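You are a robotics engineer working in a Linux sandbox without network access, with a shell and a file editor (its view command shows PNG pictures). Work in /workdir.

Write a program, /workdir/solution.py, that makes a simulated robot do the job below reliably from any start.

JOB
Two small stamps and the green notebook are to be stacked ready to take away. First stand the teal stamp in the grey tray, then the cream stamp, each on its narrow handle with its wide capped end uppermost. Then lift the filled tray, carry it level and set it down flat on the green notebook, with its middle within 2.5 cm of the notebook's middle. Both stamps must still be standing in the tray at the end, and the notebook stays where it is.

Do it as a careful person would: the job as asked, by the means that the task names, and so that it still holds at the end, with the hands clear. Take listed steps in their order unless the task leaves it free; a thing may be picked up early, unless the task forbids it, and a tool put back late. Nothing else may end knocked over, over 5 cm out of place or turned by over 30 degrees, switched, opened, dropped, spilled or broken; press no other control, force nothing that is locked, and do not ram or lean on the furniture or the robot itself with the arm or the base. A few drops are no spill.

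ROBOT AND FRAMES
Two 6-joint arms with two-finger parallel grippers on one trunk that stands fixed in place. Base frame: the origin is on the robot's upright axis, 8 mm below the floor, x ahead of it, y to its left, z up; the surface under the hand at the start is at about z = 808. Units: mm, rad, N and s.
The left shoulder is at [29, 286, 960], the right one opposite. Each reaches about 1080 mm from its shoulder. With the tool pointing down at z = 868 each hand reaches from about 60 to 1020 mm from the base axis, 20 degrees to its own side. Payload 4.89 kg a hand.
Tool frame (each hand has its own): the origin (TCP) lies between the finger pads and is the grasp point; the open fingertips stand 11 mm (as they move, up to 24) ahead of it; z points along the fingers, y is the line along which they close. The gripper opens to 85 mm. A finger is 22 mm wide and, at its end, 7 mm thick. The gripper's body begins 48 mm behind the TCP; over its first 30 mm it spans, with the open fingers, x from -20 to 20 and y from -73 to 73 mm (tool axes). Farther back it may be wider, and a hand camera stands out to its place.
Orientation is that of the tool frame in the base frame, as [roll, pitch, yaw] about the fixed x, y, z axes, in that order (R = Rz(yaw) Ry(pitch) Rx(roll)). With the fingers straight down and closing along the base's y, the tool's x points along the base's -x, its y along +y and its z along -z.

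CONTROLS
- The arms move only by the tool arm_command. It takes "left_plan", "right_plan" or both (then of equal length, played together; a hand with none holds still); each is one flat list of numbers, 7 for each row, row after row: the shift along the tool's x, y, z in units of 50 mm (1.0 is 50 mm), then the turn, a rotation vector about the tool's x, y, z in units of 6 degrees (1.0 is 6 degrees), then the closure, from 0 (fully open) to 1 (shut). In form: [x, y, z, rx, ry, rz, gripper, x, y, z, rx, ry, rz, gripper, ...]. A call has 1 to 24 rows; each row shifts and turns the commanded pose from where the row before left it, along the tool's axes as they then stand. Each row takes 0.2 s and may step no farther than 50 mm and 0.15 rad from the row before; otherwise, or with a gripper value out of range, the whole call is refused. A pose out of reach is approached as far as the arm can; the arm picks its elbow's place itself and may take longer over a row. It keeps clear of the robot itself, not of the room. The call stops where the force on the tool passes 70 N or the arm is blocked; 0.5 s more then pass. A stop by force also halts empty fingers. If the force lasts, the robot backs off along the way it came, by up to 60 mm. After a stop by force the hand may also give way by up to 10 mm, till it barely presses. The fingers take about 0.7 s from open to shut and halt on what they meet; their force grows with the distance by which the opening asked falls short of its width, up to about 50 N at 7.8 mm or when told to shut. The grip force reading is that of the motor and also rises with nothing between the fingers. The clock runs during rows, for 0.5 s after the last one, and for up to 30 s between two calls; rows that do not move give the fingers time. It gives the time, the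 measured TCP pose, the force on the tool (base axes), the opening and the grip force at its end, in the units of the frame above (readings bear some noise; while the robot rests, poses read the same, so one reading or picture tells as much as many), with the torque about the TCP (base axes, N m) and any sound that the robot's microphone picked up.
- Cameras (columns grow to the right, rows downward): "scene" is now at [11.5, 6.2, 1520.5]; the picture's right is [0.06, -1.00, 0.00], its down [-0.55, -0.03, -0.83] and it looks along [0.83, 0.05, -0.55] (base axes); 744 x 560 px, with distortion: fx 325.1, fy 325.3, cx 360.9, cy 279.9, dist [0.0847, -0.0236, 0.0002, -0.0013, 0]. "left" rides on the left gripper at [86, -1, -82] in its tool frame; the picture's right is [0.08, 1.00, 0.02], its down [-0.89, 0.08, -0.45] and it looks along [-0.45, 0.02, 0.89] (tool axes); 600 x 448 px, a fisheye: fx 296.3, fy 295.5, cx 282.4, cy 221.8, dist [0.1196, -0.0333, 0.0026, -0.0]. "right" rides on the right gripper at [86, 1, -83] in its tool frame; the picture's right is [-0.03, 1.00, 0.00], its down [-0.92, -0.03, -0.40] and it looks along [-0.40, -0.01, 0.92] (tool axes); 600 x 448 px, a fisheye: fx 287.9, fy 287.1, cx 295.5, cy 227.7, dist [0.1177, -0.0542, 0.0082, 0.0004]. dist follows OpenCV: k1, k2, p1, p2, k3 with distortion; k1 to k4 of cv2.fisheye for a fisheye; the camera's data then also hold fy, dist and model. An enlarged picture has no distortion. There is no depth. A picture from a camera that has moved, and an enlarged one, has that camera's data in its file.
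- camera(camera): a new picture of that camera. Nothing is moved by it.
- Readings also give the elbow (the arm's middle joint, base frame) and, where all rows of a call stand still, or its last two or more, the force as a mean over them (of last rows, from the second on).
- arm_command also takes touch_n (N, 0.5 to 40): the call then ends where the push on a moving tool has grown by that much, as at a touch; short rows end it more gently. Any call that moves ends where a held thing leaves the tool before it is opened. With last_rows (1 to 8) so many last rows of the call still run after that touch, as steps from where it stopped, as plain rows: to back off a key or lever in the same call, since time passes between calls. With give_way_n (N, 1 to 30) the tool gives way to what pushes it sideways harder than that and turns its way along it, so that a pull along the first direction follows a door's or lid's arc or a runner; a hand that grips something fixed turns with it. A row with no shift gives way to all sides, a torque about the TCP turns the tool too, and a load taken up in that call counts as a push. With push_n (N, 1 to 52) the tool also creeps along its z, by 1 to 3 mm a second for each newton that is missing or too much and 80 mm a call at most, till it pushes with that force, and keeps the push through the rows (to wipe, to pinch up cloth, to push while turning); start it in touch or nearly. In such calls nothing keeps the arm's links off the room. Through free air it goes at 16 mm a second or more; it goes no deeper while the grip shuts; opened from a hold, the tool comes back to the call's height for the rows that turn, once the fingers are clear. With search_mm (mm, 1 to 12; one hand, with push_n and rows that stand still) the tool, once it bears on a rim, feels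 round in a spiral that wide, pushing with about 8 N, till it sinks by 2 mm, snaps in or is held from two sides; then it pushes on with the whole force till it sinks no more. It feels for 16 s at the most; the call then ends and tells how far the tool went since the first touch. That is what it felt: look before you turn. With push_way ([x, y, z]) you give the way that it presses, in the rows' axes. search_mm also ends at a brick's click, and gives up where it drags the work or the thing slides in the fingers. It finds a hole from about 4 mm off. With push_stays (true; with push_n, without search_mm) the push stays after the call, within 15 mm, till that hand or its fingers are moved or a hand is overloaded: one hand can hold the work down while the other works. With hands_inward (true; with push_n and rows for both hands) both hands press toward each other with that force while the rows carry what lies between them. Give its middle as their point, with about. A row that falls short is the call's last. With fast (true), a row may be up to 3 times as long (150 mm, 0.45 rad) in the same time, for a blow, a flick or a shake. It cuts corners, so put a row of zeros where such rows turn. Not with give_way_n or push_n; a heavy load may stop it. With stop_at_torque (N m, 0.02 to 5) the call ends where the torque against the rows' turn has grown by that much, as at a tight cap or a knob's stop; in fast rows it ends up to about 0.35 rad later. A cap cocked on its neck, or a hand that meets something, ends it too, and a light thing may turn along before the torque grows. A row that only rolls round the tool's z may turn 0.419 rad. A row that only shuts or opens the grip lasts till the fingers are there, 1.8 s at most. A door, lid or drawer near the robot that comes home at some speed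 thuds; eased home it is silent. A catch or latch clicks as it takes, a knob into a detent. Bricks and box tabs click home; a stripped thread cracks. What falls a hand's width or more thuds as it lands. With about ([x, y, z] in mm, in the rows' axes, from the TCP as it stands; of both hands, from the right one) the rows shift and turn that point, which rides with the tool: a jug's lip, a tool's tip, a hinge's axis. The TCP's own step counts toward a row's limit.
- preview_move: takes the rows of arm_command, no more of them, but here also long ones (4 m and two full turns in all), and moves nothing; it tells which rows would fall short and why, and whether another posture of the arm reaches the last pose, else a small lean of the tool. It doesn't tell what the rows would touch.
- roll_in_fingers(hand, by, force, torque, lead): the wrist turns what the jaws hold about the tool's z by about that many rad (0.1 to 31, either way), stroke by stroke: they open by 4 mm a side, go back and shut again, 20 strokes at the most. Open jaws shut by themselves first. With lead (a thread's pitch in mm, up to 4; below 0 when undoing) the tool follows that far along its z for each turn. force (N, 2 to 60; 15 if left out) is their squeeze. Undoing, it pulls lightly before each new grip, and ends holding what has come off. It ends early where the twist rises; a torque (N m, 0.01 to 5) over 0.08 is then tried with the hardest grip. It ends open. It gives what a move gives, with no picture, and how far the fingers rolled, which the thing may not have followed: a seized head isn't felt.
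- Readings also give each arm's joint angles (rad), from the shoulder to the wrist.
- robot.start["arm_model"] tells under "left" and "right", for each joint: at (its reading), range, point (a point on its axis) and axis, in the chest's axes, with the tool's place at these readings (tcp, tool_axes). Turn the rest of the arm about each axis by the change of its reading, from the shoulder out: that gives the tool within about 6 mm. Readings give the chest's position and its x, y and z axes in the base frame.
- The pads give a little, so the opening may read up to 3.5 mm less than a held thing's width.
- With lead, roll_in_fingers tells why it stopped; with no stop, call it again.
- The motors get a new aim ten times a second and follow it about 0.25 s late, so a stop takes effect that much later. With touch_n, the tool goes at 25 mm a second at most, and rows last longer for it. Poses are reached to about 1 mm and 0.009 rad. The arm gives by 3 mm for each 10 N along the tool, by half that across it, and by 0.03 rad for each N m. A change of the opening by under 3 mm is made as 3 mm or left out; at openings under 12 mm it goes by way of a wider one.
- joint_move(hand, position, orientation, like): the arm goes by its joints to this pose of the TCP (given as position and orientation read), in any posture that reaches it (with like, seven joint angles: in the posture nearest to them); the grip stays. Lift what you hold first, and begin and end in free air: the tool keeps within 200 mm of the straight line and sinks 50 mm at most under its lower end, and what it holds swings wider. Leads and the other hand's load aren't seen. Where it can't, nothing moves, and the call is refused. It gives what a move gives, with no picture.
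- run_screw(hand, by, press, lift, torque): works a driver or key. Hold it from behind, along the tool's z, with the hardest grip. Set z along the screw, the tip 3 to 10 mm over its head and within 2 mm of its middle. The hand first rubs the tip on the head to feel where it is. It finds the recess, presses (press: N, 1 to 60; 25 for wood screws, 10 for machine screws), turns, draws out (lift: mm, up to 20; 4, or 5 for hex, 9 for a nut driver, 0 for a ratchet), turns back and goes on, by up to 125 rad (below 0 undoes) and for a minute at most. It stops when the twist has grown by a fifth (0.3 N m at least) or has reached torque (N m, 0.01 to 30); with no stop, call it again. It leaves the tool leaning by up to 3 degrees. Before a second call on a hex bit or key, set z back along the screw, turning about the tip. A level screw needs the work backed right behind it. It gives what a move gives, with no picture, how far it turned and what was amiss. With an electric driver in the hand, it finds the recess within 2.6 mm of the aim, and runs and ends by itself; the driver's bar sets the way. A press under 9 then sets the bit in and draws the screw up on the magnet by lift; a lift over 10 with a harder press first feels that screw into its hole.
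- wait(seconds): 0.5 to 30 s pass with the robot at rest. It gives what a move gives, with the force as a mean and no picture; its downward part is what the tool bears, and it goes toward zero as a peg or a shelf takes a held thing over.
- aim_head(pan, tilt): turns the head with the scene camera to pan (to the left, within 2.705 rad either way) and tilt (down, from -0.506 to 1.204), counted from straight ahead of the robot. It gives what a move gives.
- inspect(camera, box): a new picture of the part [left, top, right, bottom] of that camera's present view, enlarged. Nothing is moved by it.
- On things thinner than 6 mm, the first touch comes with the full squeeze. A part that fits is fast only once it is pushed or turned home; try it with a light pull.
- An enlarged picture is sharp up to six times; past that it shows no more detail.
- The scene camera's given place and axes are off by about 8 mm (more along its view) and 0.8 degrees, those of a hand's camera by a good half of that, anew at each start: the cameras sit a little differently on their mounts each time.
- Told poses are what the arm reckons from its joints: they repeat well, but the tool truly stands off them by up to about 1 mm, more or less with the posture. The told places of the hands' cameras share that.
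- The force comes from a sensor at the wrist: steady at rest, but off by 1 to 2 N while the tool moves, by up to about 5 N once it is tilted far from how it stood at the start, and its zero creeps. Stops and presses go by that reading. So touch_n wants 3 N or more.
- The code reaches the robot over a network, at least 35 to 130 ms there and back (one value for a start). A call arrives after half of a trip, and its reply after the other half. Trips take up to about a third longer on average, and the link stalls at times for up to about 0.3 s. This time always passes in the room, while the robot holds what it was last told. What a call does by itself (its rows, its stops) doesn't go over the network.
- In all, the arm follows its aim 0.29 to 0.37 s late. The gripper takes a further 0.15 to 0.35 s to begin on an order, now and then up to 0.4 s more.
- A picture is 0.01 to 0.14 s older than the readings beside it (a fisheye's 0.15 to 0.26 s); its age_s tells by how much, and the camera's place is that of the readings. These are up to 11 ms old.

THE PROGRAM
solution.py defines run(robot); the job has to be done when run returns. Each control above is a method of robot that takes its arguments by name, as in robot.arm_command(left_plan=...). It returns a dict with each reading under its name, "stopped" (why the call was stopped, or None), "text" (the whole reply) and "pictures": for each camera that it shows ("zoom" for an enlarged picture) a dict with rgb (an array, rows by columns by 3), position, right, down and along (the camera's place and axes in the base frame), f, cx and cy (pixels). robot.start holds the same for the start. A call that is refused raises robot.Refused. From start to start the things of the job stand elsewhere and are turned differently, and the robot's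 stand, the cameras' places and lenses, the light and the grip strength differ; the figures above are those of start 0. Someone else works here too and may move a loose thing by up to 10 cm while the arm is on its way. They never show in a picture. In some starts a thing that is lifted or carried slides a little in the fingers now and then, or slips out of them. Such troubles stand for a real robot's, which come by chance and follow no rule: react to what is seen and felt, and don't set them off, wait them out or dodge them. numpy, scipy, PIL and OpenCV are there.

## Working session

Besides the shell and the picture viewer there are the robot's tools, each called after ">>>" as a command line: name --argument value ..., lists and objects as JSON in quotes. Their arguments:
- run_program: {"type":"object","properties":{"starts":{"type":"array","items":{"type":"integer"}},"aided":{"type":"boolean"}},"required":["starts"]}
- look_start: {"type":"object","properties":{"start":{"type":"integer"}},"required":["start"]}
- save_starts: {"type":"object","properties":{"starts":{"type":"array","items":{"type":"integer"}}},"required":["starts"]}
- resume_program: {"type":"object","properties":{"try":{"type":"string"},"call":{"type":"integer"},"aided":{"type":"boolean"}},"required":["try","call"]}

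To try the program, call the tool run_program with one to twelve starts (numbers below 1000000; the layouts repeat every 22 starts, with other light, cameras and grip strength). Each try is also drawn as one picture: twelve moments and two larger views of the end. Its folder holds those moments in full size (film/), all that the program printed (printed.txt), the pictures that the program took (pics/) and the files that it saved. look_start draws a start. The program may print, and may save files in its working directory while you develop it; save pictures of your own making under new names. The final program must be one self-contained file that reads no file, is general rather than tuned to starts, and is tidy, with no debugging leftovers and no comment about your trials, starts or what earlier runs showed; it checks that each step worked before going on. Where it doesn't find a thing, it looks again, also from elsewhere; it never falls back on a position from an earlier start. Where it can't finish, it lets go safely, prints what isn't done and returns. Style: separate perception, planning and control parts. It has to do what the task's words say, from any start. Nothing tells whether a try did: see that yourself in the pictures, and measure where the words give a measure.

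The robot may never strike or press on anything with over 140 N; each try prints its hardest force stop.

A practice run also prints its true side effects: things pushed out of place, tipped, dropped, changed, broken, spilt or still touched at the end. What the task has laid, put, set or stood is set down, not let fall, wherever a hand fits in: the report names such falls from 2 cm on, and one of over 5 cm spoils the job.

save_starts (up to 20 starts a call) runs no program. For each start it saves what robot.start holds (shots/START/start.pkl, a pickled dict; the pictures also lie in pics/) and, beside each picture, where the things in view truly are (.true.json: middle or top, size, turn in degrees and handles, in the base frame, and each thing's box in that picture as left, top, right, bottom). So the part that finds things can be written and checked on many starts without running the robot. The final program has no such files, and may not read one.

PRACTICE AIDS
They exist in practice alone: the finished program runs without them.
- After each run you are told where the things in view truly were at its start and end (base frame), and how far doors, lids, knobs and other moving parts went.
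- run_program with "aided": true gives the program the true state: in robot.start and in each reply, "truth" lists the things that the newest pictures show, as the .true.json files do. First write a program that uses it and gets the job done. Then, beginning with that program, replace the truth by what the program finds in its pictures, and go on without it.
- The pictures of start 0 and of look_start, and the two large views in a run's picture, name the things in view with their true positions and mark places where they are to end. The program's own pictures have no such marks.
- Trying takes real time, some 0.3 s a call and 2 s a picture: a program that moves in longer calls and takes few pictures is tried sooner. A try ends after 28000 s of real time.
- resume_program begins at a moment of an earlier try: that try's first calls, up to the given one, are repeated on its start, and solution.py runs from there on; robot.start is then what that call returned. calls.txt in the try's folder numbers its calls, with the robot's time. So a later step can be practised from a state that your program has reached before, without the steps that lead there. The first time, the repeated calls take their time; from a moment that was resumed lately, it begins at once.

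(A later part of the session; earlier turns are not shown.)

View /workdir/runs/018_start116/film.png

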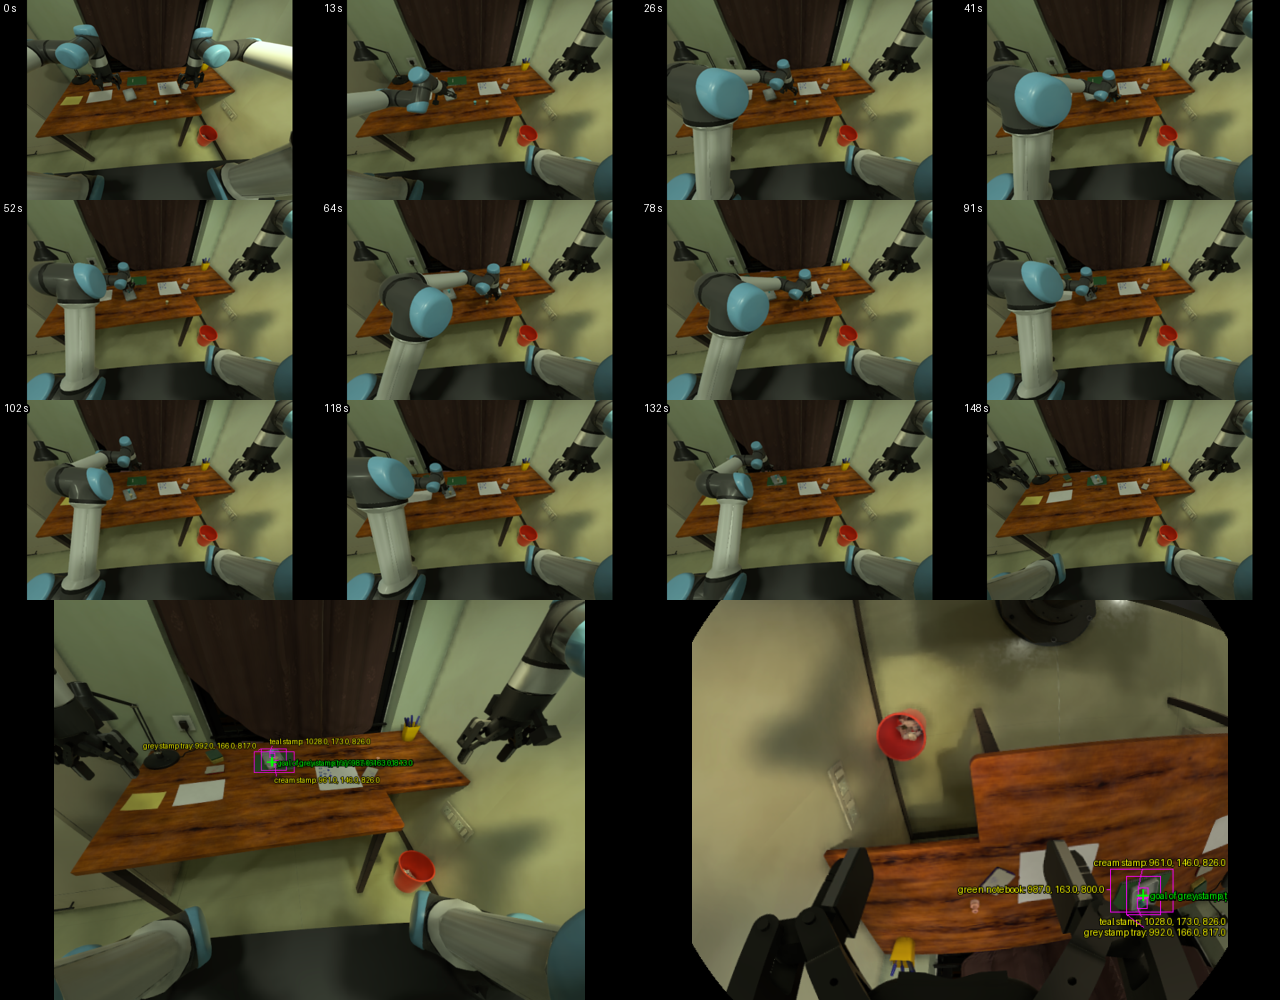

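>>> run_program --starts '[121,122,123,124,125,126,127,128,129,130,131]'

```text
start 121: the program ran to its end; ended at 156 s after 81 calls; force stops 0; side effects: none; picture: runs/019_start121/film.png
truly, at the start (base frame, mm): teal stamp middle [627.0, 2.0, 819.0], turned -88.0 degrees; grey stamp tray top [849.0, 298.0, 807.0], turned -68.0 degrees; cream stamp middle [633.0, -108.0, 819.0], turned -85.0 degrees; grey stamp tray middle [849.0, 298.0, 814.0], turned -68.0 degrees; green notebook middle [884.0, 118.0, 810.0], turned -164.0 degrees; blank white sheet middle [771.0, 513.0, 804.0], its own corners [[683.0, 606.0, 806.0], [714.0, 399.0, 807.0], [860.0, 420.0, 804.0], [829.0, 628.0, 804.0]], 100% lying open; cream stamp cap middle [633.0, -108.0, 833.0], turned -85.0 degrees; teal stamp cap middle [627.0, 2.0, 833.0], turned -88.0 degrees; red ink pad lid middle [935.0, 483.0, 815.0], turned to -0.0 degrees (shut 0.0, open 178.0); red ink pad middle [935.0, 482.0, 808.0], turned -72.0 degrees; yellow slip middle [725.0, 740.0, 804.0], its own corners [[670.0, 813.0, 806.0], [674.0, 665.0, 804.0], [779.0, 668.0, 807.0], [775.0, 815.0, 804.0]], 100% lying open; stamped sheet middle [853.0, -155.0, 804.0], its own corners [[747.0, -57.0, 806.0], [759.0, -269.0, 804.0], [963.0, -255.0, 807.0], [946.0, -41.0, 804.0]], 100% lying open
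truly, at the end (base frame, mm): teal stamp middle [903.0, 148.0, 836.0], turned 6.0 degrees; grey stamp tray top [882.0, 118.0, 820.0], turned -22.0 degrees; cream stamp middle [875.0, 81.0, 836.0], turned 16.0 degrees; grey stamp tray middle [882.0, 118.0, 827.0], turned -22.0 degrees; green notebook middle [884.0, 118.0, 810.0], turned -164.0 degrees
truly, parts that move: red ink pad lid turns from 0 (shut) to 178 (open) degrees: -0 at the start, -0 to -0 on the way, -0 at the end; violet ink pad lid turns from 0 (shut) to 178 (open) degrees: -0 at the start, -0 to -0 on the way, -0 at the end; desk lamp switch slides from 0 (shut) to 2 (open) mm: -0 at the start, -0 to -0 on the way, -0 at the end

start 122: the program ran to its end; ended at 164 s after 95 calls; force stops 0; side effects: none; picture: runs/019_start122/film.png
truly, at the start (base frame, mm): teal stamp middle [609.0, -46.0, 815.0], turned -77.0 degrees; grey stamp tray top [600.0, 116.0, 803.0], turned -102.0 degrees; cream stamp middle [609.0, -155.0, 815.0], turned -98.0 degrees; grey stamp tray middle [600.0, 116.0, 810.0], turned -102.0 degrees; green notebook middle [870.0, 34.0, 806.0], turned 122.0 degrees; cream stamp cap middle [609.0, -155.0, 829.0], turned -98.0 degrees; violet ink pad lid middle [763.0, -418.0, 811.0], turned to -0.0 degrees (shut 0.0, open 178.0); violet ink pad middle [764.0, -419.0, 805.0], turned -101.0 degrees; teal stamp cap middle [609.0, -46.0, 829.0], turned -77.0 degrees; stamped sheet middle [825.0, -213.0, 800.0], its own corners [[729.0, -106.0, 802.0], [721.0, -318.0, 800.0], [926.0, -323.0, 803.0], [928.0, -108.0, 800.0]], 100% lying open; blank white sheet middle [805.0, 460.0, 800.0], its own corners [[725.0, 560.0, 802.0], [737.0, 351.0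, 803.0], [885.0, 359.0, 800.0], [873.0, 569.0, 800.0]], 100% lying open; pink stamp middle [910.0, -451.0, 819.0], turned -48.0 degrees; pink stamp cap middle [910.0, -451.0, 805.0], turned -48.0 degrees
truly, at the end (base frame, mm): teal stamp middle [916.0, 35.0, 832.0], turned -17.0 degrees; grey stamp tray top [869.0, 38.0, 816.0], turned -57.0 degrees; cream stamp middle [852.0, -2.0, 832.0], turned -33.0 degrees; grey stamp tray middle [869.0, 38.0, 823.0], turned -57.0 degrees; green notebook middle [870.0, 34.0, 806.0], turned 122.0 degrees
truly, parts that move: violet ink pad lid turns from 0 (shut) to 178 (open) degrees: -0 at the start, -0 to -0 on the way, -0 at the end; red ink pad lid turns from 0 (shut) to 178 (open) degrees: -0 at the start, -0 to -0 on the way, -0 at the end
Trying again to set the filled tray on the notebook: it slipped out of the fingers.

start 123: the program ran to its end; ended at 141 s after 82 calls; force stops 0; side effects: none; picture: runs/019_start123/film.png
truly, at the start (base frame, mm): teal stamp middle [601.0, -58.0, 817.0], turned -84.0 degrees; grey stamp tray top [641.0, 170.0, 805.0], turned -99.0 degrees; cream stamp middle [611.0, -156.0, 817.0], turned -72.0 degrees; grey stamp tray middle [641.0, 170.0, 812.0], turned -99.0 degrees; green notebook middle [941.0, 21.0, 807.0], turned -101.0 degrees; cream stamp cap middle [611.0, -156.0, 831.0], turned -72.0 degrees; teal stamp cap middle [601.0, -58.0, 831.0], turned -84.0 degrees; violet ink pad lid middle [769.0, -401.0, 813.0], turned to -0.0 degrees (shut 0.0, open 178.0); violet ink pad middle [769.0, -402.0, 806.0], turned -77.0 degrees; stamped sheet middle [812.0, -235.0, 801.0], its own corners [[720.0, -124.0, 803.0], [703.0, -336.0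, 801.0], [908.0, -349.0, 804.0], [919.0, -135.0, 801.0]], 100% lying open; blank white sheet middle [818.0, 438.0, 801.0], its own corners [[743.0, 542.0, 804.0], [746.0, 332.0, 805.0], [894.0, 334.0, 801.0], [891.0, 544.0, 801.0]], 100% lying open
truly, at the end (base frame, mm): teal stamp middle [974.0, 4.0, 834.0], turned -64.0 degrees; grey stamp tray top [940.0, 19.0, 818.0], turned -101.0 degrees; cream stamp middle [903.0, 18.0, 834.0], turned -47.0 degrees; grey stamp tray middle [940.0, 19.0, 825.0], turned -101.0 degrees; green notebook middle [941.0, 21.0, 807.0], turned -101.0 degrees
truly, parts that move: violet ink pad lid turns from 0 (shut) to 178 (open) degrees: -0 at the start, -0 to -0 on the way, -0 at the end; red ink pad lid turns from 0 (shut) to 178 (open) degrees: -0 at the start, -0 to -0 on the way, -0 at the end

start 124: the program ran to its end; ended at 144 s after 79 calls; force stops 0; side effects: none; picture: runs/019_start124/film.png
truly, at the start (base frame, mm): teal stamp middle [649.0, -22.0, 807.0], turned -84.0 degrees; grey stamp tray top [758.0, 223.0, 795.0], turned -92.0 degrees; cream stamp middle [660.0, -133.0, 807.0], turned -91.0 degrees; grey stamp tray middle [758.0, 223.0, 802.0], turned -92.0 degrees; green notebook middle [1005.0, 154.0, 797.0], turned -19.0 degrees; cream stamp cap middle [660.0, -133.0, 821.0], turned -91.0 degrees; teal stamp cap middle [649.0, -22.0, 821.0], turned -84.0 degrees; blank white sheet middle [837.0, 485.0, 791.0], its own corners [[753.0, 582.0, 793.0], [773.0, 373.0, 794.0], [920.0, 387.0, 791.0], [900.0, 596.0, 791.0]], 100% lying open; stamped sheet middle [883.0, -187.0, 791.0], its own corners [[783.0, -83.0, 793.0], [783.0, -296.0, 791.0], [988.0, -293.0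, 794.0], [982.0, -78.0, 791.0]], 100% lying open
truly, at the end (base frame, mm): teal stamp middle [1042.0, 173.0, 824.0], turned -14.0 degrees; grey stamp tray top [1010.0, 154.0, 808.0], turned -46.0 degrees; cream stamp middle [991.0, 125.0, 824.0], turned -14.0 degrees; grey stamp tray middle [1010.0, 154.0, 815.0], turned -46.0 degrees; green notebook middle [1005.0, 154.0, 797.0], turned -19.0 degrees
truly, parts that move: violet ink pad lid turns from 0 (shut) to 178 (open) degrees: -0 at the start, -0 to -0 on the way, -0 at the end; red ink pad lid turns from 0 (shut) to 178 (open) degrees: -0 at the start, -0 to -0 on the way, -0 at the end

start 125: the program ran to its end; ended at 139 s after 80 calls; force stops 0; side effects: none; picture: runs/019_start125/film.png
truly, at the start (base frame, mm): teal stamp middle [598.0, -90.0, 812.0], turned -99.0 degrees; grey stamp tray top [703.0, 52.0, 800.0], turned -107.0 degrees; cream stamp middle [590.0, -190.0, 812.0], turned -76.0 degrees; grey stamp tray middle [703.0, 52.0, 807.0], turned -107.0 degrees; green notebook middle [1005.0, -14.0, 802.0], turned 146.0 degrees; cream stamp cap middle [590.0, -190.0, 826.0], turned -76.0 degrees; violet ink pad lid middle [758.0, -527.0, 808.0], turned to -0.0 degrees (shut 0.0, open 178.0); violet ink pad middle [758.0, -528.0, 801.0], turned -133.0 degrees; blank white sheet middle [829.0, 381.0, 796.0], its own corners [[757.0, 487.0, 798.0], [753.0, 277.0, 799.0], [901.0, 274.0, 796.0], [905.0, 484.0, 796.0]], 100% lying open; stamped sheet middle [798.0, -292.0, 796.0], its own corners [[710.0, -177.0, 798.0], [686.0, -389.0, 796.0], [890.0, -409.0, 799.0], [909.0, -195.0, 796.0]], 100% lying open; teal stamp cap middle [598.0, -90.0, 826.0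], turned -99.0 degrees; pink stamp middle [852.0, -550.0, 815.0], turned -21.0 degrees; pink stamp cap middle [852.0, -550.0, 801.0], turned -21.0 degrees
truly, at the end (base frame, mm): teal stamp middle [1039.0, -1.0, 829.0], turned -36.0 degrees; grey stamp tray top [1004.0, -12.0, 813.0], turned -61.0 degrees; cream stamp middle [977.0, -36.0, 829.0], turned -7.0 degrees; grey stamp tray middle [1004.0, -12.0, 820.0], turned -61.0 degrees; green notebook middle [1005.0, -14.0, 802.0], turned 146.0 degrees
truly, parts that move: violet ink pad lid turns from 0 (shut) to 178 (open) degrees: -0 at the start, -0 to -0 on the way, -0 at the end; red ink pad lid turns from 0 (shut) to 178 (open) degrees: -0 at the start, -0 to -0 on the way, -0 at the end

start 126: the program ran to its end; ended at 145 s after 81 calls; force stops 0; side effects: none; picture: runs/019_start126/film.png
truly, at the start (base frame, mm): teal stamp middle [678.0, -72.0, 817.0], turned -95.0 degrees; grey stamp tray top [824.0, 228.0, 805.0], turned -103.0 degrees; cream stamp middle [681.0, -166.0, 817.0], turned -89.0 degrees; grey stamp tray middle [824.0, 228.0, 812.0], turned -103.0 degrees; green notebook middle [865.0, 6.0, 807.0], turned 50.0 degrees; cream stamp cap middle [681.0, -166.0, 831.0], turned -89.0 degrees; violet ink pad lid middle [772.0, -413.0, 813.0], turned to -0.0 degrees (shut 0.0, open 178.0); violet ink pad middle [773.0, -413.0, 806.0], turned -73.0 degrees; teal stamp cap middle [678.0, -72.0, 831.0], turned -95.0 degrees; stamped sheet middle [881.0, -244.0, 801.0], its own corners [[790.0, -132.0, 803.0], [772.0, -344.0, 801.0], [976.0, -359.0, 804.0], [989.0, -145.0, 801.0]], 100% lying open
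truly, at the end (base frame, mm): teal stamp middle [893.0, -19.0, 834.0], turned -106.0 degrees; grey stamp tray top [868.0, 9.0, 818.0], turned -130.0 degrees; cream stamp middle [837.0, 26.0, 834.0], turned -95.0 degrees; grey stamp tray middle [868.0, 9.0, 825.0], turned -130.0 degrees; green notebook middle [865.0, 6.0, 807.0], turned 50.0 degrees
truly, parts that move: violet ink pad lid turns from 0 (shut) to 178 (open) degrees: -0 at the start, -0 to -0 on the way, -0 at the end; red ink pad lid turns from 0 (shut) to 178 (open) degrees: -0 at the start, -0 to -0 on the way, -0 at the end

start 127: the program ran to its end; ended at 141 s after 79 calls; force stops 0; side effects: none; picture: runs/019_start127/film.png
truly, at the start (base frame, mm): teal stamp middle [638.0, -109.0, 820.0], turned -99.0 degrees; grey stamp tray top [600.0, 81.0, 808.0], turned -74.0 degrees; cream stamp middle [641.0, -202.0, 820.0], turned -100.0 degrees; grey stamp tray middle [600.0, 81.0, 815.0], turned -74.0 degrees; green notebook middle [928.0, 52.0, 810.0], turned 84.0 degrees; cream stamp cap middle [641.0, -202.0, 834.0], turned -100.0 degrees; teal stamp cap middle [638.0, -109.0, 834.0], turned -99.0 degrees; stamped sheet middle [854.0, -294.0, 804.0], its own corners [[761.0, -184.0, 806.0], [746.0, -396.0, 804.0], [950.0, -408.0, 807.0], [960.0, -193.0, 804.0]], 100% lying open; violet ink pad lid middle [854.0, -467.0, 816.0], turned to -0.0 degrees (shut 0.0, open 178.0); violet ink pad middle [854.0, -468.0, 809.0], turned -137.0 degrees
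truly, at the end (base frame, mm): teal stamp middle [964.0, 41.0, 837.0], turned -72.0 degrees; grey stamp tray top [929.0, 54.0, 821.0], turned -96.0 degrees; cream stamp middle [893.0, 49.0, 837.0], turned -69.0 degrees; grey stamp tray middle [929.0, 54.0, 828.0], turned -96.0 degrees; green notebook middle [928.0, 52.0, 810.0], turned 84.0 degrees
truly, parts that move: violet ink pad lid turns from 0 (shut) to 178 (open) degrees: -0 at the start, -0 to -0 on the way, -0 at the end; red ink pad lid turns from 0 (shut) to 178 (open) degrees: -0 at the start, -0 to -0 on the way, -0 at the end

start 128: the program ran to its end; ended at 145 s after 80 calls; force stops 0; side effects: none; picture: runs/019_start128/film.png
truly, at the start (base frame, mm): teal stamp middle [614.0, -55.0, 818.0], turned -79.0 degrees; grey stamp tray top [545.0, 271.0, 806.0], turned -95.0 degrees; cream stamp middle [617.0, -156.0, 818.0], turned -86.0 degrees; grey stamp tray middle [545.0, 271.0, 813.0], turned -95.0 degrees; green notebook middle [830.0, -1.0, 808.0], turned 1.0 degrees; cream stamp cap middle [617.0, -156.0, 832.0], turned -86.0 degrees; teal stamp cap middle [614.0, -55.0, 832.0], turned -79.0 degrees; violet ink pad lid middle [757.0, -417.0, 814.0], turned to -0.0 degrees (shut 0.0, open 178.0); violet ink pad middle [756.0, -418.0, 807.0], turned -142.0 degrees; stamped sheet middle [826.0, -244.0, 802.0], its own corners [[733.0, -133.0, 804.0], [718.0, -345.0, 802.0], [923.0, -357.0, 805.0], [932.0, -142.0, 802.0]], 100% lying open
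truly, at the end (base frame, mm): teal stamp middle [850.0, -32.0, 835.0], turned -99.0 degrees; grey stamp tray top [833.0, 0.0, 819.0], turned -140.0 degrees; cream stamp middle [803.0, 25.0, 835.0], turned -99.0 degrees; grey stamp tray middle [833.0, 0.0, 826.0], turned -140.0 degrees; green notebook middle [830.0, -1.0, 808.0], turned 1.0 degrees
truly, parts that move: violet ink pad lid turns from 0 (shut) to 178 (open) degrees: -0 at the start, -0 to -0 on the way, -0 at the end; red ink pad lid turns from 0 (shut) to 178 (open) degrees: -0 at the start, -0 to -0 on the way, -0 at the end

start 129: the program ran to its end; ended at 151 s after 79 calls; force stops 0; side effects: none; picture: runs/019_start129/film.png
truly, at the start (base frame, mm): teal stamp middle [626.0, -56.0, 823.0], turned -84.0 degrees; grey stamp tray top [594.0, 238.0, 811.0], turned -74.0 degrees; cream stamp middle [634.0, -158.0, 823.0], turned -92.0 degrees; grey stamp tray middle [594.0, 238.0, 818.0], turned -74.0 degrees; green notebook middle [897.0, 95.0, 813.0], turned 140.0 degrees; cream stamp cap middle [634.0, -158.0, 837.0], turned -92.0 degrees; teal stamp cap middle [626.0, -56.0, 837.0], turned -84.0 degrees; stamped sheet middle [841.0, -220.0, 807.0], its own corners [[741.0, -116.0, 809.0], [740.0, -328.0, 807.0], [945.0, -326.0, 810.0], [941.0, -112.0, 807.0]], 100% lying open; blank white sheet middle [797.0, 452.0, 807.0], its own corners [[714.0, 550.0, 809.0], [733.0, 341.0, 810.0], [881.0, 354.0, 807.0], [862.0, 563.0, 807.0]], 100% lying open
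truly, at the end (base frame, mm): teal stamp middle [924.0, 120.0, 840.0], turned -3.0 degrees; grey stamp tray top [895.0, 98.0, 824.0], turned -39.0 degrees; cream stamp middle [879.0, 66.0, 840.0], turned -6.0 degrees; grey stamp tray middle [895.0, 98.0, 831.0], turned -39.0 degrees; green notebook middle [897.0, 95.0, 813.0], turned 140.0 degrees
truly, parts that move: red ink pad lid turns from 0 (shut) to 178 (open) degrees: -0 at the start, -0 to -0 on the way, -0 at the end; violet ink pad lid turns from 0 (shut) to 178 (open) degrees: -0 at the start, -0 to -0 on the way, -0 at the end

start 130: the program ran to its end; ended at 143 s after 79 calls; force stops 0; side effects: none; picture: runs/019_start130/film.png
truly, at the start (base frame, mm): teal stamp middle [604.0, -49.0, 823.0], turned -80.0 degrees; grey stamp tray top [514.0, 107.0, 811.0], turned -98.0 degrees; cream stamp middle [624.0, -155.0, 823.0], turned -105.0 degrees; grey stamp tray middle [514.0, 107.0, 818.0], turned -98.0 degrees; green notebook middle [839.0, 6.0, 814.0], turned 28.0 degrees; cream stamp cap middle [624.0, -155.0, 837.0], turned -105.0 degrees; teal stamp cap middle [604.0, -49.0, 837.0], turned -80.0 degrees; violet ink pad lid middle [733.0, -418.0, 819.0], turned to -0.0 degrees (shut 0.0, open 178.0); violet ink pad middle [733.0, -419.0, 812.0], turned -108.0 degrees; stamped sheet middle [823.0, -237.0, 808.0], its own corners [[728.0, -128.0, 810.0], [718.0, -340.0, 808.0], [923.0, -347.0, 811.0], [928.0, -133.0, 808.0]], 100% lying open
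truly, at the end (base frame, mm): teal stamp middle [857.0, -27.0, 840.0], turned -103.0 degrees; grey stamp tray top [842.0, 6.0, 824.0], turned -143.0 degrees; cream stamp middle [814.0, 32.0, 840.0], turned -123.0 degrees; grey stamp tray middle [842.0, 6.0, 831.0], turned -143.0 degrees; green notebook middle [839.0, 6.0, 814.0], turned 28.0 degrees
truly, parts that move: violet ink pad lid turns from 0 (shut) to 178 (open) degrees: -0 at the start, -0 to -0 on the way, -0 at the end; red ink pad lid turns from 0 (shut) to 178 (open) degrees: -0 at the start, -0 to -0 on the way, -0 at the end

start 131: the program ran to its end; ended at 146 s after 78 calls; force stops 0; side effects: none; picture: runs/019_start131/film.png
truly, at the start (base frame, mm): teal stamp middle [655.0, 7.0, 819.0], turned -88.0 degrees; grey stamp tray top [718.0, 214.0, 807.0], turned -78.0 degrees; cream stamp middle [660.0, -111.0, 819.0], turned -75.0 degrees; grey stamp tray middle [718.0, 214.0, 814.0], turned -78.0 degrees; green notebook middle [968.0, 181.0, 810.0], turned -177.0 degrees; cream stamp cap middle [660.0, -111.0, 833.0], turned -75.0 degrees; blank white sheet middle [785.0, 520.0, 804.0], its own corners [[695.0, 612.0, 806.0], [729.0, 405.0, 807.0], [875.0, 428.0, 804.0], [841.0, 635.0, 804.0]], 100% lying open; teal stamp cap middle [655.0, 7.0, 833.0], turned -88.0 degrees; violet ink pad lid middle [812.0, -387.0, 815.0], turned to -0.0 degrees (shut 0.0, open 178.0); violet ink pad middle [812.0, -388.0, 809.0], turned -88.0 degrees; stamped sheet middle [876.0, -147.0, 804.0], its own corners [[769.0, -51.0, 806.0], [784.0, -263.0, 804.0], [988.0, -246.0, 807.0], [968.0, -32.0, 804.0]], 100% lying open
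truly, at the end (base frame, mm): teal stamp middle [991.0, 207.0, 836.0], turned -6.0 degrees; grey stamp tray top [966.0, 181.0, 820.0], turned -32.0 degrees; cream stamp middle [954.0, 147.0, 836.0], turned 15.0 degrees; grey stamp tray middle [966.0, 181.0, 827.0], turned -32.0 degrees; green notebook middle [968.0, 181.0, 810.0], turned -177.0 degrees
truly, parts that move: violet ink pad lid turns from 0 (shut) to 178 (open) degrees: -0 at the start, -0 to -0 on the way, -0 at the end; red ink pad lid turns from 0 (shut) to 178 (open) degrees: -0 at the start, -0 to -0 on the way, -0 at the end
```

```bash
cd /workdir && ls runs/019_start122/pics | tail -12 && python - <<'EOF'
import glob,json,numpy as np
from PIL import Image,ImageDraw
ds=sorted(glob.glob('runs/018_*')+glob.glob('runs/019_*'))
W,H=300,224
M=Image.new('RGB',(W*6,H*4))
for i,d in enumerate(ds):
    p=sorted(glob.glob(d+'/pics/*left.png'))[-3]
    im=Image.open(p).crop((80,0,520,330)).resize((W,H))
    ImageDraw.Draw(im).text((4,4),d[-3:],fill='yellow')
    M.paste(im,((i%6)*W,(i//6)*H))
M.save('my/ends_018_019.png')
EOF
tail -45 runs/019_start122/calls.txt | cut -c1-200
```

```text
097_left.json
097_left.png
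103_left.json
103_left.png
109_left.json
109_left.png
112_left.json
112_left.png
114_left.json
114_left.png
116_left.json
116_left.png
51 89.7 s camera
52 93.3 s arm_command
53 93.4 s camera
54 95.2 s arm_command
55 95.2 s camera
56 98.6 s arm_command
57 98.6 s camera
58 103.4 s arm_command
59 104.7 s arm_command
60 104.7 s camera
61 106.5 s arm_command
62 108.5 s arm_command
63 110.3 s arm_command
64 112.0 s arm_command
65 113.7 s arm_command
66 113.8 s camera
67 115.6 s arm_command
68 115.7 s camera
69 119.2 s arm_command
70 119.2 s camera
71 121.0 s arm_command
72 121.1 s camera
73 124.4 s arm_command
74 124.5 s camera
75 129.0 s arm_command
76 130.3 s arm_command
77 130.4 s camera
78 132.2 s arm_command
79 134.1 s arm_command
80 136.2 s arm_command
81 140.7 s arm_command
82 140.8 s camera
83 143.6 s arm_command
84 145.7 s arm_command
85 147.4 s arm_command
86 150.9 s arm_command
87 151.0 s camera
88 152.8 s arm_command
89 152.9 s camera
90 155.2 s arm_command
91 155.2 s camera
92 157.1 s arm_command
93 157.1 s camera
94 159.0 s arm_command
95 163.9 s arm_command
```

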